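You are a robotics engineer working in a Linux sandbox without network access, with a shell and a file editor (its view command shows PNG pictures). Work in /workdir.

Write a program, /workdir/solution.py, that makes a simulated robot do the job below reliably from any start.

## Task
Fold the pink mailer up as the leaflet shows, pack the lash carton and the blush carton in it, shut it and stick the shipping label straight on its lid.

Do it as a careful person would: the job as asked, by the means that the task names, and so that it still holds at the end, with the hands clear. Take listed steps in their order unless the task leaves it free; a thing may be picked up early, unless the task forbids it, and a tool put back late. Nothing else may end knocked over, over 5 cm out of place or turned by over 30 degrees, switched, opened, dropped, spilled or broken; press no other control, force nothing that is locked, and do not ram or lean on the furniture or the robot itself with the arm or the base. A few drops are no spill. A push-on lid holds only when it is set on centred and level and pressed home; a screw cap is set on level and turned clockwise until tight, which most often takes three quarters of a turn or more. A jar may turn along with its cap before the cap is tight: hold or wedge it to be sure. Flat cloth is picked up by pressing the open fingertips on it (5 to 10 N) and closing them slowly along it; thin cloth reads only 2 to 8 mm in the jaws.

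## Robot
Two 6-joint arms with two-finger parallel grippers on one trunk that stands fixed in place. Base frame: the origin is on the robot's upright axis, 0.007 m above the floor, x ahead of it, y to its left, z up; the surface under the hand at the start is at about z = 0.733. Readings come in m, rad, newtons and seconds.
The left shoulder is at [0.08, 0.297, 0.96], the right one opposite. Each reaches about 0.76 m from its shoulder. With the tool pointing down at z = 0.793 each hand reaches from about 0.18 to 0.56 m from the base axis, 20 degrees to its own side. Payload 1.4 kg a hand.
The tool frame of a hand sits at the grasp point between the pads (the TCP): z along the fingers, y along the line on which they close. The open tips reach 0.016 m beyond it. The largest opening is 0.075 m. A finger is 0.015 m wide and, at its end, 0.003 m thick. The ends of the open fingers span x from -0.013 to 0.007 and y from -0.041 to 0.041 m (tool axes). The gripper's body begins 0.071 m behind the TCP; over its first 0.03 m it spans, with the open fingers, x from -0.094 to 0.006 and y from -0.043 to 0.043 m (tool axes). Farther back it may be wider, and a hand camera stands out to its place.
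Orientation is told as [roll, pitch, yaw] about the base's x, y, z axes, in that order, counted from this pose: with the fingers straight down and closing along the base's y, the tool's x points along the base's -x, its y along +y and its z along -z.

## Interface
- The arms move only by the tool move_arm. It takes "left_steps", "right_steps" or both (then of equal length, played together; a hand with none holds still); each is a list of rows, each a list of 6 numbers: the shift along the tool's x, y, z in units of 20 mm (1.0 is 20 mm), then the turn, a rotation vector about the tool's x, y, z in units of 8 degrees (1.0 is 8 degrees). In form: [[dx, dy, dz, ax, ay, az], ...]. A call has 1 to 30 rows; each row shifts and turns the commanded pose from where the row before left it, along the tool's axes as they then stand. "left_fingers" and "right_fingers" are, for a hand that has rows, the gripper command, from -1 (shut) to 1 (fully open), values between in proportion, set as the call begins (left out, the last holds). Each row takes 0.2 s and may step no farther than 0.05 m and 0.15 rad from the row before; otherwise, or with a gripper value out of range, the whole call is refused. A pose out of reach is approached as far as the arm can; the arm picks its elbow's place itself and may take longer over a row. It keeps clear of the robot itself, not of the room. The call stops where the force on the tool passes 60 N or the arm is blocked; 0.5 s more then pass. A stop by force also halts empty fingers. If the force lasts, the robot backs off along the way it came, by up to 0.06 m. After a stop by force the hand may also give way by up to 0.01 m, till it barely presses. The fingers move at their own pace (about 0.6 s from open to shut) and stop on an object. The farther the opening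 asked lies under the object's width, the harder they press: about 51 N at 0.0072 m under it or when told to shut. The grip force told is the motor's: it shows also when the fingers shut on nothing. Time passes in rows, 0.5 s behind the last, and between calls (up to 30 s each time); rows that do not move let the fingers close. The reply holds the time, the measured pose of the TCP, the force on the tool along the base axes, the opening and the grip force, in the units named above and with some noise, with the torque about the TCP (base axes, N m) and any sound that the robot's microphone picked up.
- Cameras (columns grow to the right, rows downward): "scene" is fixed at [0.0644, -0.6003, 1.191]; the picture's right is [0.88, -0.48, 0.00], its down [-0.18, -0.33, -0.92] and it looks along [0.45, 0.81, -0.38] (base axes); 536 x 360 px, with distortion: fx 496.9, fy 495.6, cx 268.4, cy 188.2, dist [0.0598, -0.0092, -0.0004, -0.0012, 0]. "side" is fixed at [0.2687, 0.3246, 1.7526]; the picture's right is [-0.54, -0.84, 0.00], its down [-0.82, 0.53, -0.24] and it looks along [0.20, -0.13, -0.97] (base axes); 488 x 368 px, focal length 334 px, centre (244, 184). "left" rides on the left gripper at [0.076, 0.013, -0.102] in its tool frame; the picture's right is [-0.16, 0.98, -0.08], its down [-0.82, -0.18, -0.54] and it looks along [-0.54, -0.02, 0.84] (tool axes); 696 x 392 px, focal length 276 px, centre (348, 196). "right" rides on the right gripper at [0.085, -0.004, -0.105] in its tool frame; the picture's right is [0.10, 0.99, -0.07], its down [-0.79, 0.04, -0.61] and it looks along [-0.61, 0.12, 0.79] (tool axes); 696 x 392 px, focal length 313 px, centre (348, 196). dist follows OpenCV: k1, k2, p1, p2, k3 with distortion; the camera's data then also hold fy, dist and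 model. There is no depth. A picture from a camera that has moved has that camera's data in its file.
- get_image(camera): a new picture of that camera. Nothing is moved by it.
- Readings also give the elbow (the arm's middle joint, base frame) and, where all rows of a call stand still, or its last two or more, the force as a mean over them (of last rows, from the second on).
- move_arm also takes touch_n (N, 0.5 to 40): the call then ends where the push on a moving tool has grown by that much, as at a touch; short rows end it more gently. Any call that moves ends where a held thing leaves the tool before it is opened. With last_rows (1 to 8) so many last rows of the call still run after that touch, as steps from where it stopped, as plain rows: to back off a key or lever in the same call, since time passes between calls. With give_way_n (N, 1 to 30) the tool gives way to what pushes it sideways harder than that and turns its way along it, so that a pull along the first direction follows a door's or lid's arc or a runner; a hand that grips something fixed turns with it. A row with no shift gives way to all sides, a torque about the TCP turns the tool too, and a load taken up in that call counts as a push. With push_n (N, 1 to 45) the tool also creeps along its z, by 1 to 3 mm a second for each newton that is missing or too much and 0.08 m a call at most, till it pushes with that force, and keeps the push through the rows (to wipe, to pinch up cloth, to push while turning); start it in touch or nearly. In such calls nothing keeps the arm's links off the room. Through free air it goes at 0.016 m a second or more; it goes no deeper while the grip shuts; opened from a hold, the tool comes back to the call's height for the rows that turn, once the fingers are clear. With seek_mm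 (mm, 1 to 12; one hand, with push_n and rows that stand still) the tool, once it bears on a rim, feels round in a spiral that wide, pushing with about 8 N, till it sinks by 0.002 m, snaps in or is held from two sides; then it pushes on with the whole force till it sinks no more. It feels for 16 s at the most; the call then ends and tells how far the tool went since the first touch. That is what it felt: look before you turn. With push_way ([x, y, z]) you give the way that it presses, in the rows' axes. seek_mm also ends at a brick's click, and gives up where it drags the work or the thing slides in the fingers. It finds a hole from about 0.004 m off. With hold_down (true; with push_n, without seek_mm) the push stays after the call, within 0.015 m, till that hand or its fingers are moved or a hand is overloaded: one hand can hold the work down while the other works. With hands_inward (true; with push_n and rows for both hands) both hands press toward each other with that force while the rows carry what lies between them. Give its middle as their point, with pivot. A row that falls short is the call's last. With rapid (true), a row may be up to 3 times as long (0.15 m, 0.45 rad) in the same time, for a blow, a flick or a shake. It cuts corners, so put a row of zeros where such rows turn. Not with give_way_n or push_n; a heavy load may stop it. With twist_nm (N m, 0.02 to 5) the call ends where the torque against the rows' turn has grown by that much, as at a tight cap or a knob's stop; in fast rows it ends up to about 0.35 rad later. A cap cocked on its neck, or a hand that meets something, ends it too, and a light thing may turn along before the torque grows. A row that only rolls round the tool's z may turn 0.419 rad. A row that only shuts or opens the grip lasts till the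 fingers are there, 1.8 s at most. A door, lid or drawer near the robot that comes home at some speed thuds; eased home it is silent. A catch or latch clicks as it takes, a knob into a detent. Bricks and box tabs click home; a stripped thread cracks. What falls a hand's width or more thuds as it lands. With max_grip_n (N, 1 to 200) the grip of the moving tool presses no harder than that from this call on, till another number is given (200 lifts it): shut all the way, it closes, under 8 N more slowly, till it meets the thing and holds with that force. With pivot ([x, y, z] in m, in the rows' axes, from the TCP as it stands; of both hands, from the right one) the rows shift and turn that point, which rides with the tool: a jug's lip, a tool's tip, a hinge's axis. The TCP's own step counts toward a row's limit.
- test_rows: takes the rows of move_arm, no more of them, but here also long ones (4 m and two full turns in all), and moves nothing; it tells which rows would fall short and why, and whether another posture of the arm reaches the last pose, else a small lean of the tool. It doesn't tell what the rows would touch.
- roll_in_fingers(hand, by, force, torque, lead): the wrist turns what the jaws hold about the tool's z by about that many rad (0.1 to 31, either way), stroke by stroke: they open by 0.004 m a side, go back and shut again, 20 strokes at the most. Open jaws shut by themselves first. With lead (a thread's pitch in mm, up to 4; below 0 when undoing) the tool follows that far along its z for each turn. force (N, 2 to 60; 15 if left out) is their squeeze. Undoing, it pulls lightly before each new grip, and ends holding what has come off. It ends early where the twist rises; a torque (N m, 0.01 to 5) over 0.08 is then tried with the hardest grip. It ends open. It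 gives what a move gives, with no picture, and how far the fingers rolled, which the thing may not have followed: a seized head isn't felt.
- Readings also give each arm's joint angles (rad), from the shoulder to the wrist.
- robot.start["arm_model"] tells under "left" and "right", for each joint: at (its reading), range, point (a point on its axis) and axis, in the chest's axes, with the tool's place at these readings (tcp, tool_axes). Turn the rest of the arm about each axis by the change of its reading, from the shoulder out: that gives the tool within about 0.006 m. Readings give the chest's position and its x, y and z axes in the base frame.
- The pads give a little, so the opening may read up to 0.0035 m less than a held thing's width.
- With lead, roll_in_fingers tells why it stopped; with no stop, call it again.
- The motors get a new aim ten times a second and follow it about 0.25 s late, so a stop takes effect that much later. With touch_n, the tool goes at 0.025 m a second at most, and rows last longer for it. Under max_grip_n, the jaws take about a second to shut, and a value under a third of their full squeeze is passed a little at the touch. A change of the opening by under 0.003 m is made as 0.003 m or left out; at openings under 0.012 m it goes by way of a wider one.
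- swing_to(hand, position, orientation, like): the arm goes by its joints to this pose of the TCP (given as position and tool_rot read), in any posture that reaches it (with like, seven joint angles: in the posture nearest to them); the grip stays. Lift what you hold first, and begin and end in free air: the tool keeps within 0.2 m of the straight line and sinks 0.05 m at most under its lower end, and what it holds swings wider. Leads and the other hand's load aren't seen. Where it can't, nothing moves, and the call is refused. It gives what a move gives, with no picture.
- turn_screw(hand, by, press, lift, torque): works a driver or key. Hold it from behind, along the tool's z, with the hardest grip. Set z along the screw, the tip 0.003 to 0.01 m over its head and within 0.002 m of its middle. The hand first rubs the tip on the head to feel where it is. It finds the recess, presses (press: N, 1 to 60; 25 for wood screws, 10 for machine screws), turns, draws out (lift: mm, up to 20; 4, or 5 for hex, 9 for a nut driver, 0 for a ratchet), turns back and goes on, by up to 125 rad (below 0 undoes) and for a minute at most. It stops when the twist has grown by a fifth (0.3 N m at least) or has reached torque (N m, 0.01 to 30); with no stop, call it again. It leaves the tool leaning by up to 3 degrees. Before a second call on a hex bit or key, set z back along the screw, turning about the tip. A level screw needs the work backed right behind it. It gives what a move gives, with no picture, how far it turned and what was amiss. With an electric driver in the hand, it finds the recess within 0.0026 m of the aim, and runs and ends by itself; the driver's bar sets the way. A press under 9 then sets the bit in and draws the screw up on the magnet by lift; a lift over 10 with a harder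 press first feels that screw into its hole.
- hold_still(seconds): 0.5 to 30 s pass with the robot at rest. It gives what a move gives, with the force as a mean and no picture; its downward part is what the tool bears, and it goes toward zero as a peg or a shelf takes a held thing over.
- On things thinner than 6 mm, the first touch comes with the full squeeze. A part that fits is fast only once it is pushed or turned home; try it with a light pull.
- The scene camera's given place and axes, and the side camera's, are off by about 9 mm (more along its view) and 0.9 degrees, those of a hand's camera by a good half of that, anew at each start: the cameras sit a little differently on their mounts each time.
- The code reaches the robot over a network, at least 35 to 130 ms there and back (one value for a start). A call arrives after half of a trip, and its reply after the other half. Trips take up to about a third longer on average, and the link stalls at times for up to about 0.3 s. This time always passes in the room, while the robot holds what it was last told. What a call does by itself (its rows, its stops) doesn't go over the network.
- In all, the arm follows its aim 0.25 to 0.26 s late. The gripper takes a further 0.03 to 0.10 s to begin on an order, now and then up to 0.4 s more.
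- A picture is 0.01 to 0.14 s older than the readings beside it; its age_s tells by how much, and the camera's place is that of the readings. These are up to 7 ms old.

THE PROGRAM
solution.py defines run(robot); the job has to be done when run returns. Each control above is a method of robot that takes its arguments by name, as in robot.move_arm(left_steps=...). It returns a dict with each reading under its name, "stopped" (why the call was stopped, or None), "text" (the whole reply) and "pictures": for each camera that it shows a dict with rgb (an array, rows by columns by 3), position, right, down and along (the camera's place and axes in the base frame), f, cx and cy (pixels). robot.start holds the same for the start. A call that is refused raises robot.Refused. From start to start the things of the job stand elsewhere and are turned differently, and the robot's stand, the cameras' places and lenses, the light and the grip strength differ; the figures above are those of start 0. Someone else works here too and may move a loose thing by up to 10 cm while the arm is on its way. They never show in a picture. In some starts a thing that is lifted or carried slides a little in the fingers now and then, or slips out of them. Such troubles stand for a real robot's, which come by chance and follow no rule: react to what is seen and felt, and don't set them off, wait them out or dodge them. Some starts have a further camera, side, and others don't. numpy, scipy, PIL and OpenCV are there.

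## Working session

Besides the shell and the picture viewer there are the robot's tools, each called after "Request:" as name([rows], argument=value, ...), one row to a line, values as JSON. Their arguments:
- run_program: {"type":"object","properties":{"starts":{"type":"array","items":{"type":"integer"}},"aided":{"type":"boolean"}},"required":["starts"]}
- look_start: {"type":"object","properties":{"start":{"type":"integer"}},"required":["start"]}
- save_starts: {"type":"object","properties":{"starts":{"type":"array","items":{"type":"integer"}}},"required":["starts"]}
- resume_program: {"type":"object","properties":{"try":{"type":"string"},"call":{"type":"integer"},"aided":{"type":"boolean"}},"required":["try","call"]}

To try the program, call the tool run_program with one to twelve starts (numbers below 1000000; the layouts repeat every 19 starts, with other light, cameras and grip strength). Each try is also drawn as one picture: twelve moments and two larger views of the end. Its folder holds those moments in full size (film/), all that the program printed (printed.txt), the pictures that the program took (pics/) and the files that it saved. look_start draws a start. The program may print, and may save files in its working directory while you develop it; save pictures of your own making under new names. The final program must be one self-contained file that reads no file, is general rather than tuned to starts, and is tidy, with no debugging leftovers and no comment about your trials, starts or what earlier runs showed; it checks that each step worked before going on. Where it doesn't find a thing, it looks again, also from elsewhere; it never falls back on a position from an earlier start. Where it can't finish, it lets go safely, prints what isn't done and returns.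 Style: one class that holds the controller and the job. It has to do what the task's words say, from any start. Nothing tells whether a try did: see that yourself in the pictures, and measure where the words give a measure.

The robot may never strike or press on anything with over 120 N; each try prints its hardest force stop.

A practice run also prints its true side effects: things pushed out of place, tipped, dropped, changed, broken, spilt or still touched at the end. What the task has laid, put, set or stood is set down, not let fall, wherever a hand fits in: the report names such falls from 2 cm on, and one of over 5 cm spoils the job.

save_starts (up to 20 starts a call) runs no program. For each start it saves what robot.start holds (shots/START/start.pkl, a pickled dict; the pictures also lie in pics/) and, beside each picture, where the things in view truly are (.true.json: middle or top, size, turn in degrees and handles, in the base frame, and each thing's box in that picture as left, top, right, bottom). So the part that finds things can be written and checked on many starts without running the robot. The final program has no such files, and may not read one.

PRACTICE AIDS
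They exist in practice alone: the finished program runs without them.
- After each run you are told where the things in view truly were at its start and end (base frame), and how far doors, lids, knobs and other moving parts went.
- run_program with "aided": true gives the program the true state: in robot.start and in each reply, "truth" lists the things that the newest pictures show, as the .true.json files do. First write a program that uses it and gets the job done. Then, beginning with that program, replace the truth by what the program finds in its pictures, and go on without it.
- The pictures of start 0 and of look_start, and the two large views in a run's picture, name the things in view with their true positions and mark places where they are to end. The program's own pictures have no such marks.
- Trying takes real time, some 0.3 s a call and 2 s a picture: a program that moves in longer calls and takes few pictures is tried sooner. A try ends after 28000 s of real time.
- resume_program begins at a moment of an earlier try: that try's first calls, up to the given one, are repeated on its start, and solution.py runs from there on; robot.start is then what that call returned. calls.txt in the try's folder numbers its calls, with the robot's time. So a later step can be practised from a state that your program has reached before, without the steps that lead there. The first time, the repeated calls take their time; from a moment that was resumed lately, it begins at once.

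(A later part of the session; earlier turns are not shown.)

```bash
cd /workdir && cat src/f_lid.py src/f_pack.py dev/e10.py dev/chain.py dev/e18.py dev/e19.py dev/e20.py dev/e21.py
```

```text
    # ---------------------------------------------------------------- the lid

    def aside(self, hand):
        """A path point beside the tray from which the hand can go in clear of the open lid."""
        return self.near(hand, (-180, -50, 120), slant(40, 0), (-1, -0.4, 0))

    def turned(self, hand):
        """A path point beside the tray, half way round from aside to the hand's pose at the wing."""
        return self.near(hand, (-190, 20, 130), slant(45, 0))

    def hold_front_wall(self, hand):
        point = lambda lift=12, press=0: self.on_front_wall(hand, 90, (0, 0, -press), lift=lift, x=-47, lean=40, draw=0)
        self.move(fingers={hand: 30}, speed=200, **{hand: [self.aside(hand), point(70), point()]})
        self.grip(hand)
        self.move(**{hand: [point(press=12.5)]}); status(self, "hold", hand)

    def leave_front_wall(self, hand):
        self.let_go(hand, (0, 0, 60), 30)
        self.move(speed=200, **{hand: [self.aside(hand)]})

    def behind_wing(self, hand, lid, angle, push=0, gap=3, radius=41, width=66, y=168):
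        """The path point at which a hand's open jaws are astride the wing, with the rear finger on its outside."""
        frame = folded({"back": 90, "lid": lid + 2.5 * push * np.cos(angle * DEG), "left wing": angle})["left wing"]
        force = frame[:3, :3] @ [-push * max(0, 0.4 - angle / 200) * (radius > 0), 0, push]
        return self.near(hand, carry(frame, (-87.2 - radius, y + angle / 12, -gap)), slant(42, 0), (1, 0, 0), force, (0, width / 2, 0))

    def raise_lid(self, hand):
        """Pushes the lid upright from behind."""
        lid = self.angles["lid"]
        point = lambda angle, push, gap, radius=-12: self.behind_wing(hand, angle, 0, push, gap, radius, y=190)
        self.move(fingers={hand: 66}, speed=200, **{hand: [self.turned(hand), point(lid, 0, 25, 85), point(lid, 0, 20)]}); status(self, "at", hand)
        self.move(speed=100, **{hand: [point(lid / 2, 3, 3), point(0, 4, 3), point(7, 4, 3)]}); status(self, "pushed", hand)
        self.move(**{hand: [point(0, 0, 20), point(0, 0, 25, 85)]}); status(self, "off", hand)

    def fold_wing(self, hand):
        """Pushes a wing round with one finger and squeezes it on the lid, so that it springs back to square."""
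        point = lambda *args: self.behind_wing(hand, self.angles["lid"], *args)
        self.move(fingers={hand: 66}, speed=200, **{hand: [self.turned(hand), point(0, 0, 22, 85), point(0, 0, 20)]}); status(self, "at", hand); snap(self, "t")
        self.move(speed=100, **{hand: [point(a, 4) for a in (15, 40, 65, 90)]}); status(self, 90, hand); snap(self, "t")
        self.move(speed=100, **{hand: [point(a, 3) for a in (115, 135)]}); status(self, 135, hand); snap(self, "t f")
        self.move(fingers={hand: 0}, squeeze=200, **{hand: [point(a, 0, 2, 38, w) for a, w in ((135, 50), (145, 26), (170, 10), (170, 10))]}); status(self, 170, hand); snap(self, "t")
        self.move(fingers={hand: 66}, **{hand: [point(170, 0, 2, 38, 10), point(150, 0, 2, 34, 36), point(120, 0, 2, 34, 66), point(80, 0, 40, 34, 66), self.turned(hand), self.aside(hand)]}); status(self, "off", hand)

    def fold_tuck(self, hand):
        def point(angle, lid, back=0):
            along = slant(90, -65)
            return self.near(hand, (-55, 258, CARD / 2) - back * along, along, (-1, 0, 0), on=folded({"back": 90, "lid": lid, "tuck": angle})["tuck"])
        lid = self.angles["lid"]
        self.move(fingers={hand: 36}, speed=200, **{hand: [self.near(hand, (-170, 10, 220), slant(35, 10), (-1, 0, 0)), self.near(hand, (-115, 56 - 2.7 * lid, 215), slant(30, 0), (-1, 0, 0)), point(0, lid)]}); status(self, "at", hand)
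        self.grip(hand)
        self.move(**{hand: [point(a, -5) for a in (20, 45, 70, 92)]}); status(self, 90, hand)
        self.move(**{hand: [point(70, -3), point(45, 0)]}); status(self, 45, hand)
        self.move(fingers={hand: 36}, **{hand: [point(45, 0, back) for back in (0, 0, 50)]}); status(self, "off", hand)
        self.angles.update(lid=0, tuck=44)

    def shut_lid(self, hand):
        """Takes the corner of lid and tuck between the jaws, swings it in behind the front wall and presses the lid home."""
        def point(panel, radius, lid, tuck, pitch, width, press, gap=0, push=0):
            place = carry(folded({"back": 90, "lid": lid, "tuck": tuck})[panel], (-20, 229.2 + radius, -gap))
            return self.near(hand, place, slant(pitch, 90) + [0.42, 0, 0], (-1, 0, 0), (0, push, -press), (0, np.sign(radius) * width / 2, 0))
        on_tuck = lambda lid, tuck, pitch, press, push=0, gap=0: point("tuck", 46, lid, tuck, pitch, 66, press, gap, push)
        on_lid = lambda lid, pitch, width, press, gap=0: point("lid", -34, lid, 0, pitch, width, press, gap)
        other, lid, tuck = OTHER[hand], self.angles["lid"], self.angles["tuck"]
        behind = lambda x=-55, y=64.5, z=40, push=0: self.near(other, (x, y, z), slant(42, 0), push=(0, -push, 0))
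        self.move(fingers={other: 0}, speed=200, **{other: [behind(-150, 75, 80), behind(y=75), behind()]})
        self.settle(other); status(self, "behind", other)
        self.move(fingers={hand: 66}, **{hand: [point("tuck", 75, lid, tuck, 25, 66, 0, 20), on_tuck(lid, tuck, 20, 0, gap=12)]}); self.settle(hand); status(self, "over", hand)
        self.move(speed=80, **{hand: [on_tuck(6, 55, 15, 2), on_tuck(8, 72, 10, 4, 0.5), on_tuck(6, 88, 5, 6, 2.2)], other: [behind(), behind(), behind(push=0.8)]}); status(self, 88, hand)
        self.move(speed=80, **{hand: [on_tuck(5, 100, -3, 6.5, 3), on_tuck(5, 112, -8, 6.5, 3)], other: [behind(push=1.2)]}); status(self, "bent", hand); snap(self, "L", 1.2, (0, 0, 120))
        self.move(fingers={hand: 44}, squeeze=200, **{hand: [on_lid(10, -10, 44, 3)] * 2, other: [behind()]}); status(self, "grip", hand); snap(self, "L", 1.2, (0, 0, 120))
        self.move(speed=80, **{hand: [on_lid(a, a - 20, 44, 5) for a in (20, 35, 50)]}); status(self, 50, hand); snap(self, "L", 1.2, (0, 0, 120))
        self.move(speed=80, **{hand: [on_lid(a, a - 20, 44, 5) for a in (60, 68)]}); status(self, 68, hand); snap(self, "L", 1.2, (0, 0, 120))
        self.move(fingers={hand: 48}, **{hand: [on_lid(70, 12, 48, 4.5)]}); status(self, 70, hand); snap(self, "L", 1.2, (0, 0, 120))
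        self.move(fingers={hand: 70}, **{hand: [on_lid(72, 0, 70, 4.5)]}); status(self, 72, hand); snap(self, "L", 1.2, (0, 0, 120))
        self.move(speed=60, **{hand: [on_lid(91, 10, 70, 8)]}); status(self, "shut", hand)
        self.note(self.robot.hold_still(seconds=7)); status(self, "held", hand)
        self.move(**{hand: [on_lid(91, 10, 70, 0, gap) for gap in (0, 70)]}); status(self, "off", hand)


    # ---------------------------------------------------------------- the cartons

    def on_carton(self, frame, grasp, up=0, press=0):
        """The path point for the left hand that has a carton in its jaws; grasp tells its lean and place along it."""
        return spot(frame, (grasp[1], 0, 8 + up), aimed(slant(grasp[0], 0), (-1, 0, 0)), (0, 0, -press))

    def pick_carton(self, name):
        frame, size = find_carton(self, name)
        options = [(frame @ level_pose(0, 0, 0, yaw * DEG), (lean, 8 - 0.55 * (size[0] - size[1])))
                   for yaw in range(0, 360, 180 if name == "lash" else 90) for lean in range(0, 43, 6)]
        frame, grasp = max(options, key=lambda o: self.ease("left", self.on_carton(*o), self.on_carton(*o, 50)) - abs(o[1][0] - 18) / 2)
        self.move(fingers={"left": min(75, size[1] + 24)}, speed=200, left=[self.on_carton(frame, grasp, up) for up in (60, 25)])
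        self.settle("left"); status(self, f"over {grasp}", "left")
        self.move(speed=80, left=[self.on_carton(frame, grasp)])
        self.grip("left", 8); status(self, "grip", "left")
        self.move(left=[self.on_carton(frame, grasp, 40)]); status(self, "up", "left")
        return grasp, size

    def pack_carton(self, name, x, slide):
        grasp, size = self.pick_carton(name)
        point = lambda x, y, up, press=0: self.on_carton(self.box @ pose((x, y, CARD)), grasp, up, press)
        self.move(left=[point(-260, -10, 50), point(-190, -10, 80), point(x - slide, 2, 80)])
        self.settle("left"); status(self, "over", "left"); snap(self, "l")
        self.move(speed=80, left=[point(x - slide, 2, up) for up in (20, 2)]); status(self, "in", "left"); snap(self, "l")
        self.move(speed=40, left=[point(x, 2, 2), point(x, 2, 0, 1)]); status(self, "down", "left")
        self.move(fingers={"left": size[1] + 8}, left=[point(x, 2, 0)] * 3 + [point(x, 2, 85)]); status(self, "out", "left")
        self.move(speed=200, left=[point(-260, -10, 85)])

    def lean_lid_back(self, hand):
        """Bends the open lid back, which makes room for the wrist over the tray."""
        def point(angle, push=0, gap=4):
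            frame = folded({"back": 90, "lid": angle})["lid"]
            return self.near(hand, carry(frame, (-45, 205, CARD + gap)), (0.25, 0.55, -1), (-1, 0, 0), frame[:3, :3] @ [0, 0, -push])
        self.move(fingers={hand: 0}, speed=200, **{hand: [self.aside(hand), point(self.angles["lid"], gap=25)]})
        self.move(speed=100, **{hand: [point(a, 3.5) for a in (0, -20, -40, -50, -60, -60)]}); status(self, "back", hand)
        self.move(**{hand: [point(-20), point(0, gap=20), self.aside(hand)]}); status(self, "off", hand)
def relocate(j):
    j.look('side' if 'side' in j.fixed_eye else 'scene'); status(j,'seen'); j.box=j.gauge@true_box(j.robot.fresh); j.box[2,3]=j.table; j.angles={'lid':0,'tuck':0,**true_angles(j.robot.T),**getattr(j,'angles',{}),**true_angles(j.robot.fresh)}
def teleport(j,x,y,d):
    for h in SIDE: j.let_go(h,(-40,0,80))
    j.box=level_pose(x,y,j.table,(d-90)*DEG); r=j.robot.rep; q=r.d.qpos; q[0]=2
    j.move(speed=300,**{h:[j.hover(h,330,220,180,yaw=-20)] for h in SIDE})
    q[:3]=x/1e3,y/1e3,r.z; q[3:7]=np.cos((d-90)*DEG/2),0,0,np.sin((d-90)*DEG/2); j.note(j.robot.hold_still(seconds=.5)); r.touch={}
def true_pose(j,n):
    t=j.robot.T[n]; return j.gauge@level_pose(*np.array(t['centre'])*1e3,t['yaw']*DEG)
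def find_carton(j,n):
    j.look('side' if 'side' in j.fixed_eye else 'scene'); F=true_pose(j,n+' carton'); F[2,3]=j.table; return F,np.array(j.robot.T[n+' carton']['size'])*1e3
def cartons(j):
    j.look('side' if 'side' in j.fixed_eye else 'scene')
    for n in('lash','blush'):
        F=invert(j.gauge@true_box(j.robot.T))@true_pose(j,n+' carton'); dprint('   ',n,F[:3,3].round(),round(yaw_of(F)/DEG),j.robot.T[n+' carton']['tilt'])
def P(j,k,*v):
    x,y,d=(j.robot.opt.get(k+a,b) for a,b in zip('xyd',v)); return level_pose(x,y,j.table,(d-90)*DEG)
def steps(j):
    def front():
        j.move(speed=250,**{h:[j.stand_by(h)] for h in SIDE}); j.look('left'); j.raise_front_wall()
    yield 'front',front
    yield 'back',j.raise_back_wall
    yield 'poseR',lambda:(j.hold_lid('left'),j.carry_box('left',P(j,'r',420,170,-2)),j.bear_down('left',j.on_lid_corner('left',84,2,12.5)))
    yield 'crease',lambda:j.crease_front_wall('right')
    yield 'rears',lambda:(j.fold_ear('right','back'),j.fold_ear('right','front'),j.right_front_wall('right'))
    yield 'rside',lambda:(j.bear_down('left',j.on_lid_corner('left',86,3,12.5,1.5)),j.roll_side('right'))
    def swap():
        j.grip('right')
        j.move(fingers={'left':30},left=[j.shifted('left',(0,0,0))]*2+[j.shifted('left',(-90,0,30)),j.near('left',(-260,-30,170),slant(25,20),slant(90,-110))]); status(j,'free','right')
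        j.carry_box('right',P(j,'l',420,0,2)); j.bear_down('right',j.near('right',(-95,2,10),(0,0.7,-1),push=(0,0,-12.5)))
    yield 'swap',swap
    yield 'lears',lambda:(j.fold_ear('left','back'),j.fold_ear('left','front'))
    yield 'lside',lambda:j.roll_side('left')
    yield 'tray',lambda:(j.leave_side('left'),j.leave_side('right'),j.move(**{h:[j.stand_by(h)] for h in SIDE}))
    yield 'ridges',lambda:[j.press_ridge(h) for h in SIDE]
    yield 'lean',lambda:(j.hold_front_wall('right'),j.lean_lid_back('left'),j.leave_front_wall('right'))
    yield 'lash',lambda:(j.move(right=[j.near('right',(-260,-80,150),slant(20,25),slant(90,-120))]),j.pack_carton('lash',25,0),cartons(j))
    yield 'blush',lambda:(j.pack_carton('blush',-51,8),cartons(j))
    yield 'wing1',lambda:(j.hold_front_wall('right'),j.raise_lid('left'),relocate(j),j.fold_wing('left'),j.leave_front_wall('right'))
    yield 'wing2',lambda:(j.hold_front_wall('left'),j.fold_wing('right'))
    yield 'tuck',lambda:(j.fold_tuck('right'),j.leave_front_wall('left'))
    yield 'shut',lambda:j.shut_lid('right')
def make_tray(j):
    j.move(speed=250,**{h:[j.stand_by(h)] for h in SIDE}); r=j.robot.rep
    for i,k in enumerate(r.names):
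        if k not in('lid','tuck') and 'wing' not in k: r.d.qpos[r.q[i]]=np.pi/2; r.relax[i]=9
    r.play(.3); j.note(j.robot.hold_still(seconds=.5)); relocate(j); keep(j,'tray')
def experiment(j,tag):
    if tag is None:
        j.calibrate(); j.gauge=j.box@invert(true_box(j.robot.T)); keep(j,'cal'); tag='cal'
    if j.robot.opt.get('tray'): make_tray(j); tag='tray'
    todo=list(steps(j)); names=[t for t,_ in todo]
    for t,f in todo[names.index(tag)+1 if tag in names else 0:][:int(j.robot.opt.get('k',K))]:
        f(); t in ('front',) or relocate(j); keep(j,t)
def lab(j,tag,*hands):
    j.look('scene'); t=j.robot.fresh.get('shipping label'); status(j,tag,*hands)
    if t:
        F=true_pose(j,'shipping label'); dprint('     label',carry(invert(j.box),F[:3,3]).round(1),'yaw %.0f'%(wrap(yaw_of(F)-yaw_of(j.box))/DEG),{k:v for k,v in t.items() if k not in('name','centre','box','yaw')},[n for n in j.robot.fresh if 'label' in n and n not in('shipping label','label feeder')])
def true_pose(j,n):
    t=j.robot.T[n]; return j.gauge@level_pose(*np.array(t['centre'])*1e3,t['yaw']*DEG)
def on_label(F,dip,rake,side,back=0,up=0,draw=0):
    R=turn(0,-dip*DEG); along=R@slant(90,90+rake)
    return spot(F,np.array([0,-29.5-back,up])-draw*along,aimed(along,side*R@slant(90,rake)))
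def experiment(j,tag):
    j.move(speed=200,left=[j.near('left',(-120,-30,190),slant(10,0),(0,-1,0))],right=[j.shifted('right',(-20,10,0)),j.shifted('right',(-40,10,130)),j.near('right',(-150,-30,190),slant(10,0),(0,-1,0))])
    lab(j,'start'); F=true_pose(j,'shipping label')
    j.move(fingers={'right':75},speed=200,right=[spot(F,(0,0,90),aimed(slant(15,90),(0,-1,0)))]); j.look('right')
    g=(25,0,1)
    j.move(fingers={'right':26},speed=200,right=[on_label(F,*g,30,50),on_label(F,*g,28)]); j.settle('right'); j.look('right'); lab(j,'before','right')
    j.move(speed=60,right=[on_label(F,*g)]); j.settle('right'); j.look('right'); lab(j,'in','right')
    j.grip('right'); j.look('right'); lab(j,'grip','right')
    j.move(speed=60,right=[on_label(F,*g,10,70)]); j.look('right'); lab(j,'up','right')
    L=j.box@pose((0,1.5,66))
    j.move(speed=120,right=[on_label(L,*g,0,70)],left=[j.near('left',(-70,30,190),slant(15,0),(-1,0,0))]); j.settle('right'); j.look('right'); j.look('left'); lab(j,'over','right'); keep(j,'over')
def lab(j,tag,*hands):
    j.look('scene'); t=j.robot.fresh.get('shipping label'); status(j,tag,*hands)
    if t:
        F=true_pose(j,'shipping label'); dprint('     label',carry(invert(j.box),F[:3,3]).round(1),'yaw %.0f'%(wrap(yaw_of(F)-yaw_of(j.box))/DEG),{k:v for k,v in t.items() if k not in('name','centre','box','yaw')},[n for n in j.robot.fresh if 'label' in n and n not in('shipping label','label feeder')])
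def true_pose(j,n):
    t=j.robot.T[n]; return j.gauge@level_pose(*np.array(t['centre'])*1e3,t['yaw']*DEG)
def on_label(F,dip,rake,side,back=0,up=0,draw=0):
    R=turn(0,-dip*DEG); along=R@slant(90,90+rake)
    return spot(F,np.array([0,-29.5-back,up])-draw*along,aimed(along,side*R@slant(90,rake)))
def experiment(j,tag):
    L=j.box@pose((0,0,64.2)); 
    dab=lambda y,z,f=0,x=0:j.near('left',(x,y,64.2+z),slant(25,0),(-1,0,0),(0,0,-f))
    j.move(fingers={'left':0},speed=80,right=[on_label(L,18,0,1,-6,38)],left=[dab(20,60,x=-30)]); j.settle('right'); lab(j,'above','right')
    j.move(speed=50,right=[on_label(L,18,0,1,-6,26)]); lab(j,'touch','right')
    j.move(speed=50,right=[on_label(L,18,0,1,-2,14),on_label(L,18,0,1,0,4)]); lab(j,'down','right'); j.look('right')
    j.move(speed=80,left=[dab(15,15),dab(15,0),dab(15,0,8),dab(15,0,8)]); lab(j,'press','left','right'); keep(j,'pressed')
    j.move(fingers={'right':14},right=[on_label(L,18,0,1,0,8)]*3); lab(j,'open','right'); j.look('right')
    j.move(speed=40,right=[on_label(L,18,0,1,25,9)]); lab(j,'out','right'); j.look('right')
    j.move(speed=80,right=[on_label(L,18,0,1,50,12)]); lab(j,'out2','right'); j.look('right')
    j.move(speed=80,left=[dab(15,0),dab(15,50)]); lab(j,'off','left'); j.look('right')
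    j.move(speed=80,left=[dab(y,z,f) for y in(-10,-35,35) for z,f in((12,0),(0,0),(0,8),(0,8),(0,0),(12,0))]+[dab(0,100,x=30)]); lab(j,'dabbed','left'); j.look('right'); j.look('left'); keep(j,'dabbed')

def experiment(j,tag):
    j.label=true_pose(j,'shipping label')
    if j.robot.rep: j.bring_blank(P(j,'f',420,115,-3)); return
    for t in ((340,115,-3),(330,100,50),(340,115,-3),(420,115,-3)):
        j.slide_blank(P(j,'f',*t)); relocate(j); dprint(j.box[:2,3],yaw_of(j.box)/DEG+90)
def experiment(j,tag):
    for way,roll,pitch,f,w in (((0,-1),15,0,5,0),((1,0),15,0,5,0),((1,0),0,0,5,0),((1,0),0,-15,3,0),((0,1),0,0,5,20),((-1,0),15,0,5,0),((1,0),15,0,5,0)):
        pts={h:carry(j.box,(-135*s,20,CARD)) for h,s in SIDE.items()}; way=np.r_[way,0]
        pt=lambda h,d,z=0,f=0,p=0:spot(BASE,pts[h]+d*way+[0,0,z],hand_rot(-roll*SIDE[h],pitch,-10*SIDE[h]),p*way-[0,0,f])
        j.move(fingers={h:w for h in SIDE},**{h:[pt(h,0,40),pt(h,0,6),pt(h,0),pt(h,0,0,f)] for h in SIDE}); b0=true_box(j.robot.T)[:3,3]; t0={h:j.tip(h)[:3,3] for h in SIDE}; s=''
        for d in(0,20,40):
            j.move(speed=60,**{h:[pt(h,d,0,f,2.2)] for h in SIDE}); s+=' | box %.0f'%((true_box(j.robot.T)[:3,3]-b0)@way)+''.join(' %s %.0f F%.0f/%.0f'%(h[0],(j.tip(h)[:3,3]-t0[h])@way,-j.force(h)@way,j.force(h)[2]) for h in SIDE)
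        dprint(way[:2],roll,pitch,f,w,s,b0[:2])
        lag={h:(j.tip(h)-j.goal[h][0])[:2,3] for h in SIDE}
        j.move(**{h:[(pose((*lag[h],z))@j.goal[h][0],SLACK) for z in(0,40)] for h in SIDE}); relocate(j)
```

```bash
cd /workdir && cat dev/devlib.py rep.py grid.py
```

```text
# ======================= development only =======================
import pickle, time, os, sys, traceback
np.set_printoptions(precision=1,suppress=True,linewidth=220)
_f=None; _p=print
def dprint(*a,**k):
    global _f
    if not os.path.basename(os.getcwd())[:3].isdigit(): return _p(*a,**k)
    if _f is None: _f=open('out.txt','w')
    _p(*a,**k,file=_f,flush=True)
class Rec:
    def __init__(s,robot):
        s.rep=None; s.opt={}; s.r=robot; s.start=robot.start; s.Refused=robot.Refused; s.log=[('start',{},robot.start,None)]; s.job=None; s.n=0; s.T={}; s.upd(robot.start)
    def upd(s,r):
        s.fresh={t['name']:t for t in r.get('truth') or []}; s.T.update(s.fresh)
    def __getattr__(s,name):
        def f(**k):
            r=getattr(s.r,name)(**k); s.n+=1; s.upd(r); q=dict(r); q['n']=s.n
            if q.get('pictures') and not s.rep: q['pictures']={c:{**p,'rgb':cv2.imencode('.png',p['rgb'])[1]} for c,p in q['pictures'].items()}
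            s.log.append((name,k,q,pickle.dumps({a:getattr(s.job,a,None) for a in('aim','goal','box','angles')}) if s.job else None))
            e=[l for l in r['text'].split('\n') if l and not l.startswith(('left_','right_','chest','time','taken')) and 'joints allow' not in l]
            if e and name!='test_rows': dprint('   !',s.n,r.get('time'),e)
            return r
        return f
    def save(s): pickle.dump(s.log,open('log.pkl','wb'))
TRUE_NAME={k:'pink mailer '+{'front':'front wall','back':'back wall','tuck':'tuck flap'}.get(k,k).replace('outer','outer wall').replace('inner','inner wall').replace('top','wall top').replace('wing','lid wing') for k in PANELS if k!='floor'}
def true_angles(T): return {k:T[n]['now'] for k,n in TRUE_NAME.items() if n in T}
BENT={}
def bent(j,h,g):
    a=np.linalg.norm(to_rotvec(g[:3,:3]))/DEG
    if a>2: BENT[h[0]]=max(BENT.get(h[0],0),round(a))
def snap(j,*a,**k):
    if j.robot.rep: j.robot.rep.snap(*a,**k)
def short(n): return ''.join(w[0] for w in n.split()[2:])
def true_box(T):
    m=T['pink mailer']; y=m['yaw']*DEG
    for n in('outer wall',):
        a,b=T.get('pink mailer right '+n),T.get('pink mailer left '+n)
        if a and b and 'pivot' in a: d=np.array(a['pivot'])-b['pivot']; y=np.arctan2(d[1],d[0])
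    return level_pose(*(np.array(m['centre'])*1e3-[0,0,1.35]),y)
def status(j,tag='',*hands):
    R=j.robot; s=f'[{R.n} {j.reading["time"]}] {tag}'
    for h in hands: s+=f' {h[0]}{carry(invert(j.box),j.tip(h)[:3,3]).round()} F{(j.box[:3,:3].T@j.force(h)).round()} w{j.opening(h):.1f}'
    if 'pink mailer' in R.fresh and j.box is not None:
        d=invert(j.box)@getattr(j,'gauge',BASE)@true_box(R.fresh); s+=f' box{d[:3,3].round()} {yaw_of(d)/DEG:.0f}'+(f' tilt{R.fresh["pink mailer"]["tilt"]}' if R.fresh["pink mailer"]["tilt"] else '')
    s+=' '+' '.join(f"{short(n)}={t['now']:.0f}" for n,t in sorted(R.fresh.items()) if 'now' in t and abs(t['now'])>2.5)
    if BENT: s+=f' BENT{BENT}'; BENT.clear()
    if R.rep: s+=' | '+' '.join(f'{k}:{f:.0f}'.replace(' ','_') for k,f in R.rep.touch.items() if f>.3); R.rep.touch={}
    dprint(s.replace('.  ',' ').replace('. ',' ').replace('.]',']').replace('  ',' '))
def keep(j,tag):
    d={k:v for k,v in j.__dict__.items() if k not in('robot',)}; d['reading']={k:v for k,v in d['reading'].items() if k!='pictures'}
    if j.robot.rep: return j.robot.opt.get('nokeep') or pickle.dump((j.robot.rep.state(),d),open(f'/workdir/st/{tag}.pkl','wb'))
    pickle.dump((j.robot.n,tag,d),open(f'state_{j.robot.n}_{tag}.pkl','wb')); dprint('== state',j.robot.n,tag)
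def make_job(robot):
    """fresh job, or the kept state that matches a resumed moment"""
    import glob
    R=Rec(robot)
    if robot.start.get('time',1)==0: j=MailerJob(R); R.job=j; return j,None
    st=robot.start; late=st['text'].startswith('taken')
    if late: st=robot.hold_still(seconds=.5)
    for f in sorted(glob.glob('/workdir/runs/*/state_*.pkl'),reverse=True):
        n,tag,d=pickle.load(open(f,'rb')); r=d['reading']
        if f.split('/')[-2].split('_')[1]==os.getcwd().split('_')[-1] and abs(r['time']-st['time'])<.25+3*late and all(np.abs(np.array(r[k])-st[k]).max()<.003 for k in('left_position','right_position')):
            j=MailerJob.__new__(MailerJob); j.__dict__.update(d); upgrade(j); j.robot=R; j.reading=st; R.job=j; R.n=n; dprint('resumed',f); return j,tag
    raise Exception('no state '+str({k:v for k,v in st.items() if k in ('time','left_position','right_position')}))
def rpy(r,p,y): return Rotation.from_euler('xyz',[r,p,y],degrees=True).as_matrix()@DOWN
def run(robot):
    j,tag=make_job(robot)
    try: experiment(j,tag)
    except Exception: dprint(' <'.join(f'{f.name}:{f.lineno}' for f in traceback.extract_tb(sys.exc_info()[2])[:0:-1]),repr(sys.exc_info()[1])[:150])
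    finally: j.robot.save()
def replay(run):
    """job (from the run's or its parent's kept state) and its views"""
    import glob
    L=pickle.load(open(run+'/log.pkl','rb')); fs=sorted(glob.glob(run+'/state_*.pkl'),key=lambda f:int(f.split('state_')[1].split('_')[0]))
    first=open(run+'/out.txt').readline()
    if first.startswith('resumed'): fs=[first.split()[1]]
    j=MailerJob.__new__(MailerJob); j.__dict__.update(pickle.load(open(fs[0],'rb'))[2]); V=[]; T={}
    for name,k,r,st in L:
        if 'left_position' in r: j.reading=r
        if st: j.__dict__.update(pickle.loads(st))
        fresh={t['name']:t for t in r.get('truth') or []}; T={**T,**fresh}
        if name=='get_image':
            c=k['camera']; v=dict(r['pictures'][c],name=c,n=r['n'],T=T,fresh=fresh,reading=j.reading,box=j.box,angles=getattr(j,'angles',None)); v['rgb']=cv2.imdecode(v['rgb'],1)
            if c in SIDE: v.update(joints=j.read_joints(c),eye=j.tool(c)@j.mount[c])
            else: v['eye']=j.fixed_eye[c]
            V.append(v)
    return j,V,L
def dirn(lean,az): return np.array([np.sin(lean*DEG)*np.cos(az*DEG),np.sin(lean*DEG)*np.sin(az*DEG),-np.cos(lean*DEG)])
def upgrade(j):
    if not hasattr(j,'load'): j.load={h:SLACK for h in SIDE}; j.goal={h:(g[0],SLACK) for h,g in j.goal.items()}
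"""my own rough physics model of arms + blank.  python3 rep.py [state-to-load] [key=value ...]"""
import sys,pickle,numpy as np,mujoco,cv2,importlib.util,traceback,json,glob,time,os
from scipy.spatial import ConvexHull
sp=importlib.util.spec_from_file_location('S',os.environ.get('SOL','/workdir/solution.py')); S=importlib.util.module_from_spec(sp); sp.loader.exec_module(S)
D=S.DEG; v=lambda a:' '.join('%.6g'%x for x in np.ravel(a))
def prism(c,z0,z1): c=np.array(c,float); return np.r_[np.c_[c,np.full(len(c),z0)],np.c_[c,np.full(len(c),z1)]]
def box(x0,x1,y0,y1,z0,z1): return prism([(x0,y0),(x1,y0),(x1,y1),(x0,y1)],z0,z1)
def rod(a,b,r,r2=None):
    a,b=np.array(a,float),np.array(b,float); R=S.aimed(b-a,(.3,.5,.8)); t=np.arange(8)*np.pi/4; c=np.c_[np.cos(t),np.sin(t)]@R[:,:2].T
    return np.r_[a+r*c,b+(r2 or r)*c]
SEC=[(16,-6,2),(-1,-14,5),(-21,-34,10.5),(-38,-58,18),(-56,-60,26)]
def finger(s): return [np.array([(x,s*y,z) for z,xb,t in SEC[i:i+2] for x in(xb,6.5) for y in(1,t)]) for i in range(4)]+[box(-95,-58,s*.5,s*12,-56,-42),np.array([(x,s*y,z) for z,xb,t in((15.5,-5.5,1.6),(-21,-20,7)) for x in(xb,6) for y in(0,t)])]
ARM={6:[('slider',box(-94,6,-43,43,-80,-57)),('wrist',rod((-44,0,-80),(-44,0,-195),31)),('cam',box(76,108,-16,16,-131,-99)),('stalk',rod((-14,0,-108),(78,0,-113),6))],
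     3:[('j5',rod((25,0,-74),(95,0,-74),33)),('j4',rod((0,-35,0),(0,35,0),31))],2:[('fore',rod((0,0,40),(225,0,60),42,33))],1:[('upper',rod((0,0,0),(0,0,264),35))]}
def parts(name):
    c=S.PANELS[name][3]
    if name=='floor':
        P=[box(-89,89,-56.5,56.5,0,2.7)]
        for s in(-1,1): P+=[box(s*94,s*98.2,-56.5,56.5,0,2.7)]
        return P
    P=[prism(c,0,2.7)]
    if 'inner' in name: s=np.sign(c[0][0]); P+=[box(s*229,s*232.6,y*19,y*39,0,2.7) for y in(-1,1)]
    return P
def layout(n):
    T={}
    for f in glob.glob(f'/workdir/shots/{n}/pics/*.true.json'):
        d=json.load(open(f))
        for t in (d if isinstance(d,list) else d['things']): T[t['name']]=t
    l=T['shipping label']; y=(l['yaw']+90)*D
    T['label feeder']=dict(centre=np.array(l['centre'])+[.04*np.cos(y),.04*np.sin(y),-.0375],size=[.12,.118,.075],yaw=l['yaw'])
    return T
def draw(polys,eye,at,size=(520,400),f=700):
    """polys: (vertices, colour, simplices)"""
    R=S.aimed(np.array(at,float)-eye,np.cross(np.array(at,float)-eye,(1e-3,0,1))); W,H=size; im=np.full((H,W,3),225,np.uint8); Z=np.zeros((H,W),np.float32); I=np.zeros((H,W),np.int16)
    for k,(V,col) in enumerate(polys):
        L=(V-eye)@R; hull=ConvexHull(L)
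        if L[:,2].min()<20: continue
        P=L[:,:2]/L[:,2:]*f+[W/2,H/2]
        for tri,e in zip(hull.simplices,hull.equations):
            if e[3]<=1e-6: continue
            p=P[tri]; x0,y0=np.maximum(p.min(0).astype(int)-1,0); x1,y1=np.minimum(p.max(0).astype(int)+2,[W,H])
            if x1<=x0 or y1<=y0: continue
            m=np.zeros((y1-y0,x1-x0),np.uint8); cv2.fillConvexPoly(m,np.int32((p-[x0,y0])*16),1,shift=4)
            yy,xx=np.ogrid[y0:y1,x0:x1]; z=np.minimum(-(e[0]*(xx-W/2)/f+e[1]*(yy-H/2)/f+e[2])/e[3],1/L[tri,2].min()); m=(m>0)&(z>Z[y0:y1,x0:x1])
            Z[y0:y1,x0:x1][m]=z[m]; I[y0:y1,x0:x1][m]=k+1; im[y0:y1,x0:x1][m]=np.array(col)*(.65+.35*(e[:3]@[-.4,-.6,-.69]))
    e=(I!=np.roll(I,1,0))|(I!=np.roll(I,1,1)); im[e]=im[e]*.55
    return im
def colour(n): return (200,130,90) if n.startswith('L.') else (90,170,110) if n.startswith('R.') else (120,120,120) if 'feeder' in n else (40,140,250) if 'carton' in n else (120,200,250) if 'ear' in n or 'wing' in n else (190,160,250)
VIEWS=dict(f=(0,-650,420),l=(-700,-60,260),r=(700,-60,260),b=(60,750,300),t=(0,-30,850),bl=(-450,450,450),fl=(-420,-480,400),F=(0,-750,60),L=(-750,0,60),R=(750,0,60),B=(0,750,60))
def views(polys,B,which,zoom=1,at=(0,20,60)): return np.hstack([draw(polys,S.carry(B,VIEWS[w]),S.carry(B,at),(440,360),750*zoom) for w in which.split()])
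class Rep:
    class Refused(Exception): pass
    def __init__(s,n=9,mu=.9,muf=.5,jf=1.5,mut=.32,muc=.45,crease=1.,seed=0,err=0.,x=None,y=None,yaw=None,**k):
        T=s.T=layout(int(n)); m=T['pink mailer']; s.z=z=m['foot_top_z'][0]; meshes=[]; s.verts=[]; s.rng=np.random.default_rng(int(seed))
        if x is not None: m['centre']=[x/1e3,y/1e3,0]; m['yaw']=yaw
        if k.get('clear'):
            for i,nm in enumerate(('lash carton','blush carton','label feeder')[:4-int(k['clear'])]): T[nm]['centre']=[1.2,i*.3,T[nm]['centre'][2]]
        def g(name,V,cls,extra=''):
            meshes.append(f'<mesh name="m{len(meshes)}" vertex="{v(np.array(V)/1e3)}"/>'); s.verts.append((f'{name}#{len(meshes)}',np.array(V,float)))
            if name[1]=='.': extra='contype="2" conaffinity="5"' if name[0]=='L' else 'contype="4" conaffinity="3"'
            return f'<geom name="{name}#{len(meshes)}" type="mesh" mesh="m{len(meshes)-1}" class="{cls}" {extra}/>'
        def panel(name,origin):
            par,way,cr,c=S.PANELS[name]; h=np.array([way[0]*cr,way[1]*cr,1.35]) if par else np.zeros(3)
            head=f'<body name="{name}" pos="{v((h-origin)/1e3)}"><joint name="{name}" axis="{way[1]} {-way[0]} 0" range="-0.9 {2.95 if 'wing' in name or name=='tuck' else 2.65 if name in ('front',) or 'ear' in name else 2.443}" damping="0.004" armature="2e-5" frictionloss="0.004" solreflimit="0.004 1"/>' if par else f'<body name="floor" pos="{v(m["centre"][:2])} {z}" euler="0 0 {m["yaw"]*D}"><freejoint/>'
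            return head+''.join(g(name,P-h,'card') for P in parts(name))+''.join(panel(k,h) for k in S.PANELS if S.PANELS[k][0]==name)+'</body>'
        W=panel('floor',0); act=''; eq=''
        for h,sg in S.SIDE.items():
            H=h[0].upper()+'.'; p=np.array([60,300*sg,960.])
            for i in range(6):
                W+=f'<body pos="{v(p/1e3)}" gravcomp="1"><inertial pos="{v(S.LINKS[i]/2e3)}" mass="{[.2,1.4,1,.45,.4,.7][i]}" diaginertia=".001 .001 .001"/><joint name="{h}{i}" axis="{v(np.eye(3)[S.AXES[i]])}" armature="{[.03,.002][i>2]}" damping="{[6,6,5,1.5,.7,.5][i]}" frictionloss="{jf*[.35,.35,.35,.08,.04,.04][i]}"/>'+''.join(g(H+a,V,'arm') for a,V in ARM.get(i,[])); p=S.LINKS[i]
                act+=f'<position joint="{h}{i}" kp="{S.STIFFNESS[i]/1e3/(1+S.GIVE[i])}"/>'
            W+=f'<body name="{h}" pos="{v(p/1e3)}" xyaxes="-1 0 0 0 1 0">'+''.join(g(H+a,V,'arm') for a,V in ARM[6])
            for q in(-1,1):
                W+=f'<body name="{h}f{q}" gravcomp="1"><inertial pos="0 0 -.03" mass=".07" diaginertia="3e-5 3e-5 3e-5"/><joint name="{h}f{q}" type="slide" axis="0 {q} 0" range="0 .0375" damping="300" armature="1" solreflimit="0.004 1"/>'+''.join(g(H+['tip','fing','fin','fin','fin','pad'][i],V,['arm','pad'][i==5]) for i,V in enumerate(finger(q)))+'</body>'
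                act+=f'<position joint="{h}f{q}" kp="14000" forcerange="-51 51"/>'
            eq+=f'<equality><joint joint1="{h}f1" joint2="{h}f-1" solref="0.004 1"/></equality><contact><exclude body1="{h}f1" body2="{h}f-1"/></contact>'
            W+='</body>'*7; eq+='<equality>'+''.join(f'<weld name="{h}>{k}" body1="{h}" body2="{k}" active="false" solref="0.004 1" solimp="0.995 0.999 0.001" torquescale="0.05"/>' for k in S.PANELS)+'</equality>'
        for nm in('lash carton','blush carton','label feeder'):
            t=T[nm]; a=np.array(t['size'])*500
            W+=f'<body name="{nm}" pos="{v(t["centre"])}" euler="0 0 {t["yaw"]*D}">'+('<freejoint/>' if 'carton' in nm else '')+g(nm,box(-a[0],a[0],-a[1],a[1],-a[2],a[2]),'card','density="400"')+'</body>'
        X=f'''<mujoco><compiler angle="radian"/><option timestep="0.002" integrator="implicitfast" cone="elliptic" impratio="10" iterations="60" tolerance="1e-9"><flag multiccd="enable"/></option><default><geom solref="0.004 1" solimp="0.98 0.998 0.0005"/>
        <default class="card"><geom density="170" friction="{muc}"/></default><default class="arm"><geom mass="0" friction="{muf}" priority="2"/></default><default class="pad"><geom mass="0" friction="{mu} 0.03 0.01" condim="4" priority="3"/></default></default>
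        <asset>{"".join(meshes)}</asset><worldbody><geom name="table#" type="plane" size="2 2 1" pos="0 0 {z}" friction="{mut}" priority="1"/>{W}</worldbody><actuator>{act}</actuator>{eq}</mujoco>'''
        s.m=m=mujoco.MjModel.from_xml_string(X); s.d=d=mujoco.MjData(m); s.names=[k for k in S.PANELS if k!='floor']
        s.j=np.array([m.joint(k).id for k in s.names]); s.q=m.jnt_qposadr[s.j]; s.peak=np.full(len(s.j),13*D); s.relax=np.zeros(len(s.j)); s.rest=np.zeros(len(s.j))
        s.My=crease*np.array([{'front':190,'back':190,'lid':174,'tuck':170,'ear':58,'outer':114,'top':107,'inner':107,'wing':80}[k.split()[-1]] for k in s.names])*.00172
        s.aim={h:S.pose((300,200*sg,z*1e3+200),S.DOWN) for h,sg in S.SIDE.items()}; s.grip={h:75. for h in S.SIDE}; s.cmd={}
        s.qa={h:m.joint(h+'0').qposadr[0] for h in S.SIDE}; s.touch={}; s.film=[]
        for i,h in enumerate(S.SIDE):
            s.cmd[h]=S.arm_joints(h,s.aim[h])[0]; d.qpos[s.qa[h]:][:8]=d.ctrl[8*i:8*i+8]=np.r_[s.cmd[h],.0375,.0375]
        s.gn=[m.geom(i).name.split('#')[0] for i in range(m.ngeom)]; s.play(.2); s.start=s.reply(); s.start['time']=0
        s.start['pictures']=pickle.load(open(f'/workdir/shots/{int(n)}/start.pkl','rb'))['pictures']
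    KEYS=('peak','relax','rest','aim','grip','cmd','neg'); neg=0
    def state(s): return pickle.dumps((s.d.qpos,s.d.ctrl,s.d.time,s.m.actuator_forcerange,s.m.eq_data,s.d.eq_active,[getattr(s,k) for k in s.KEYS]))
    def load(s,b):
        s.d.qpos[:],s.d.ctrl[:],s.d.time,s.m.actuator_forcerange[:],s.m.eq_data[:],s.d.eq_active[:],r=pickle.loads(b); s.__dict__.update(zip(s.KEYS,r)); s.play(.02)
    def play(s,t,to=None):
        m,d=s.m,s.d; n=int(round(t/.02)); a=dict(s.cmd); f=np.zeros(6)
        for k in range(n):
            for i,h in enumerate(S.SIDE):
                if to and h in to: s.cmd[h]=a[h]+(to[h]-a[h])*(k+1)/n
                d.ctrl[8*i:8*i+6]+=(s.cmd[h]-d.ctrl[8*i:8*i+6])*.2; d.ctrl[8*i+6:8*i+8]+=np.clip((s.grip[h] if s.grip[h]>.01 else -5)/2e3-d.ctrl[8*i+6],-.00125,.00125)
            q=d.qpos[s.q]; s.peak=np.maximum(s.peak,q); s.relax+=(q>s.peak-.1)*(q>1)*(1-s.relax)*.02/4
            s.neg=np.maximum(np.minimum(s.neg,(q+13*D)*.6),np.minimum(0,(q-16*D)*.6)); pk=np.maximum(s.peak,13*D-s.neg/.6); s.rest=(s.peak-13*D)*(.5+.09*s.relax)+s.neg; m.dof_frictionloss[m.jnt_dofadr[s.j]]=.085*s.My; m.dof_solimp[m.jnt_dofadr[s.j],:2]=.999; m.dof_solref[m.jnt_dofadr[s.j],0]=.004; m.qpos_spring[s.q]=s.rest; m.jnt_stiffness[s.j]=s.My*(.92-.25*(1-np.exp(-(pk-13*D)/.5)))/(pk-(pk-13*D)*.5)
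            for h in S.SIDE:
                a1,a2=s.names.index(h+' top'),s.names.index(h+' inner'); H=h[0].upper()
                if q[a1]+q[a2]>172*D and min(q[:2])>83.5*D and max([0]+[v for k_,v in s.touch.items() if k_.startswith((H+'.fin',H+'.tip',H+'.sli')) and k_.endswith((h+' inner',h+' top'))])>13: s.relax[a1]=s.relax[a2]=9
            lk=s.relax>2; m.qpos_spring[s.q[lk]]=90*D; m.jnt_stiffness[s.j[lk]]=3; s.relax[lk]=9; m.jnt_stiffness[s.j[:2][lk[:2]]]=10
            mujoco.mj_step(m,d,10)
            if k%5==4 or k==0:
                pads={}
                for i in range(d.ncon):
                    a1,b1=sorted(s.gn[x] for x in d.contact.geom[i])
                    if a1[1]=='.':
                        mujoco.mj_contactForce(m,d,i,f); key=a1+'>'+b1; h='left' if a1[0]=='L' else 'right'
                        if a1[2:]=='pad' and b1 in S.PANELS and f[0]>1: pads.setdefault((h,b1),set()).add(max(d.contact.geom[i]))
                        if not(b1 in S.PANELS and d.eq_active[m.equality(f'{h}>{b1}').id]): s.touch[key]=max(s.touch.get(key,0),f[0])
                for h in S.SIDE:
                    for p in S.PANELS:
                        e=m.equality(f'{h}>{p}').id
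                        if s.grip[h]>.01: d.eq_active[e]=0
                        elif len(pads.get((h,p),()))==2 and not d.eq_active[e] and d.actuator_force[8*(h=='right')+6]<-24 and d.qpos[s.qa[h]+6]<.0016:
                            G=S.invert(s.frame(h))@s.frame(p); m.eq_data[e,:10]=np.r_[0,0,0,G[:3,3]/1e3,np.roll(S.Rotation.from_matrix(G[:3,:3]).as_quat(),1)]; d.eq_active[e]=1
    def frame(s,name): b=s.d.body(name); return S.pose(b.xpos*1e3,b.xmat.reshape(3,3))
    def reply(s,text=''):
        d=s.d; r=dict(stopped=None,text=text,time=round(d.time,1),pictures={})
        for i,h in enumerate(S.SIDE):
            q=d.qpos[s.qa[h]:][:8].copy(); q[:6]+=(d.ctrl[8*i:8*i+6]-q[:6])*S.GIVE/(1+S.GIVE); F=S.arm_frames(h,q[:6]); r[h+'_position']=F[6][:3,3]/1e3; r[h+'_tool_rot']=S.Rotation.from_matrix(F[6][:3,:3]@S.DOWN).as_euler('xyz')
            J=np.c_[S.joint_torques(F,F[6][:3,3],np.eye(3))/1e3,[f[:3,a] for f,a in zip(F,S.AXES)]]; w=-np.linalg.lstsq(J,d.actuator_force[8*i:8*i+6],rcond=1e-2)[0]
            r[h+'_wrist_force']=w[:3]; r[h+'_torque']=w[3:]; r[h+'_gripper_width']=max(0,q[6]+q[7]); r[h+'_finger_force']=-d.actuator_force[8*i+6]
        def thing(n,F,p=(0,0,0)): return dict(name=n,centre=S.carry(F,p)/1e3,yaw=S.yaw_of(F)/D,tilt=round(np.arccos(min(1,F[2,2]))/D),size=s.T[n]['size'])
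        r['truth']=[thing('pink mailer',s.frame('floor'),(0,0,1.35))]+[thing(n,s.frame(n)) for n in('lash carton','blush carton','label feeder')]+[s.T['shipping label']]+[dict(name=S.TRUE_NAME[k],now=a/D) for k,a in zip(s.names,d.qpos[s.q])]
        return r
    def move_arm(s,max_grip_n=None,**k):
        hs=[h for h in S.SIDE if h+'_steps' in k]
        for h in hs:
            if h+'_fingers' in k: s.grip[h]=(k[h+'_fingers']+1)*37.5
            if max_grip_n: i=8*(h=='right')+6; s.m.actuator_forcerange[i:i+2,0]=-min(25,max_grip_n); s.m.dof_damping[s.m.jnt_dofadr[s.m.actuator_trnid[i:i+2,0]]]=min(300,20*max_grip_n)
        for rows in zip(*[k[h+'_steps'] for h in hs]):
            for h,row in zip(hs,rows): s.aim[h]=s.aim[h]@S.nudge(np.array(row)*([20]*3+[8*D]*3))
            to={h:S.arm_joints(h,s.aim[h])[0] for h in hs}
            for h in hs:
                if S.body_gap(S.arm_frames(h,to[h]))<0: s.touch[h+' GUARD']=99
            g=S.ball_gap(*[S.arm_balls(S.arm_frames(h,to.get(h,s.cmd[h]))) for h in S.SIDE])
            if g<12: s.touch['GHOST']=max(s.touch.get('GHOST',0),12-g)
            s.play(.2,to)
        s.play(.5); return s.reply(s.sound())
    def sound(s):
        a=dict(zip(s.names,s.d.qpos[s.q]/D)); now={h for h in S.SIDE if a[h+' top']>79 and a[h+' top']+a[h+' inner']>176}; new=now-getattr(s,'home',now); s.home=now
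        return 'heard: click, click' if new else ''
    def hold_still(s,seconds): s.play(seconds); return s.reply()
    def get_image(s,camera): return dict(text="",truth=s.reply()["truth"],pictures={camera:s.start['pictures'][camera]})
    def snap(s,which='bl',zoom=1,at=(0,20,60),tag=''):
        P=[(S.carry(s.frame(int(s.m.geom(n).bodyid[0])),V),colour(n)) for n,V in s.verts if 'upper' not in n]; F=s.frame('floor')
        for w in which.split():
            im=views(P,S.level_pose(*F[:3,3],S.yaw_of(F)),w,zoom,at); cv2.putText(im,f'{s.d.time:.0f}s {w} {tag}',(4,16),0,.5,(0,0,0)); s.film.append(im)
def sheet(F,name,cols=3):
    F=F+[F[0]*0]*(-len(F)%cols if len(F)>cols else 0); cv2.imwrite(name,np.vstack([np.hstack(F[i:i+cols]) for i in range(0,len(F),cols)]))
def trial(tag=None,**o):
    rep=Rep(**o); R=S.Rec(rep); j=S.MailerJob(R); R.job=j; R.rep=rep; R.opt=o
    if tag: b,d=pickle.load(open(f'/workdir/st/{tag}.pkl','rb')); rep.load(b); j.__dict__.update(d); R.upd(rep.reply())
    else: j.box=S.true_box(R.T); j.table=j.box[2,3]; j.gauge=np.eye(4); tag='cal'
    if o.get('err'):
        for h in S.SIDE: j.errors[h][9:12]=rep.rng.normal(0,o['err'],3)
    try: S.experiment(j,tag)
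    except Exception: print(' <'.join(f'{f.name}:{f.lineno}' for f in traceback.extract_tb(sys.exc_info()[2])[:0:-1]),repr(sys.exc_info()[1]))
    return rep,j
if __name__=='__main__':
    o={a.split('=')[0]:float(a.split('=')[1]) for a in sys.argv[1:] if '=' in a}; t=time.time()
    rep,j=trial(*[a for a in sys.argv[1:] if '=' not in a],**o); print('took %.0f s'%(time.time()-t))
    if rep.film: sheet(rep.film,'/workdir/v/rep.png')
"""run the local model over many option sets; terse summaries"""
import os,re,itertools,io,contextlib; os.environ['SOL']='/workdir/st/sol.py'; os.environ['OMP_NUM_THREADS']=os.environ['OPENBLAS_NUM_THREADS']='1'
import rep,numpy as np,multiprocessing as mp
S=rep.S
def one(a):
    tag,o,keys=a; b=io.StringIO()
    with contextlib.redirect_stdout(b): r,j=rep.trial(tag,nokeep=1,**o)
    t=b.getvalue(); A=S.true_angles(j.robot.T); f=[]
    f+=sorted({m[0][0]+'G@'+m[1] for m in [(g,l.split()[2]) for l in t.split('\n') for g in re.findall(r'(left|right)_GUARD',l)]})
    g=[int(x) for x in re.findall(r'GHOST:(\d+)',t)]; f+=[f'ghost{max(g)}'] if g and max(g)>6 else []
    for h in 'lr':
        g=[int(x) for x in re.findall(f"'{h}': (\\d+)",t)]; f+=[f'{h}B{max(g)}'] if g and max(g)>7 else []
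    f+=sorted({m for m in re.findall(r'([LR]\.\w+>(?:R\.\w+|label_feeder)|[LR]\.(?:j4|j5|fore|wrist|cam|stalk)>\w+):(?:[3-9]|\d\d)',t)})
    e=re.search(r'^(.*) \w*Error(.*)',t,re.M); f+=['ERR '+re.sub(r':\d+|command <|move <|<lambda>|<experiment','',e[1])[:40]+e[2][:50]] if e else []
    return ' '.join('%.0f'%A[k] for k in keys)+' '+' '.join(f)
def grid(tag,keys,fixed,**axes):
    C=list(itertools.product(*axes.values()))
    with mp.Pool(2) as p:
        for c,r in zip(C,p.imap(one,[(tag,{**fixed,**dict(zip(axes,c))},keys) for c in C])): print(*c,'|',r,flush=True)
```

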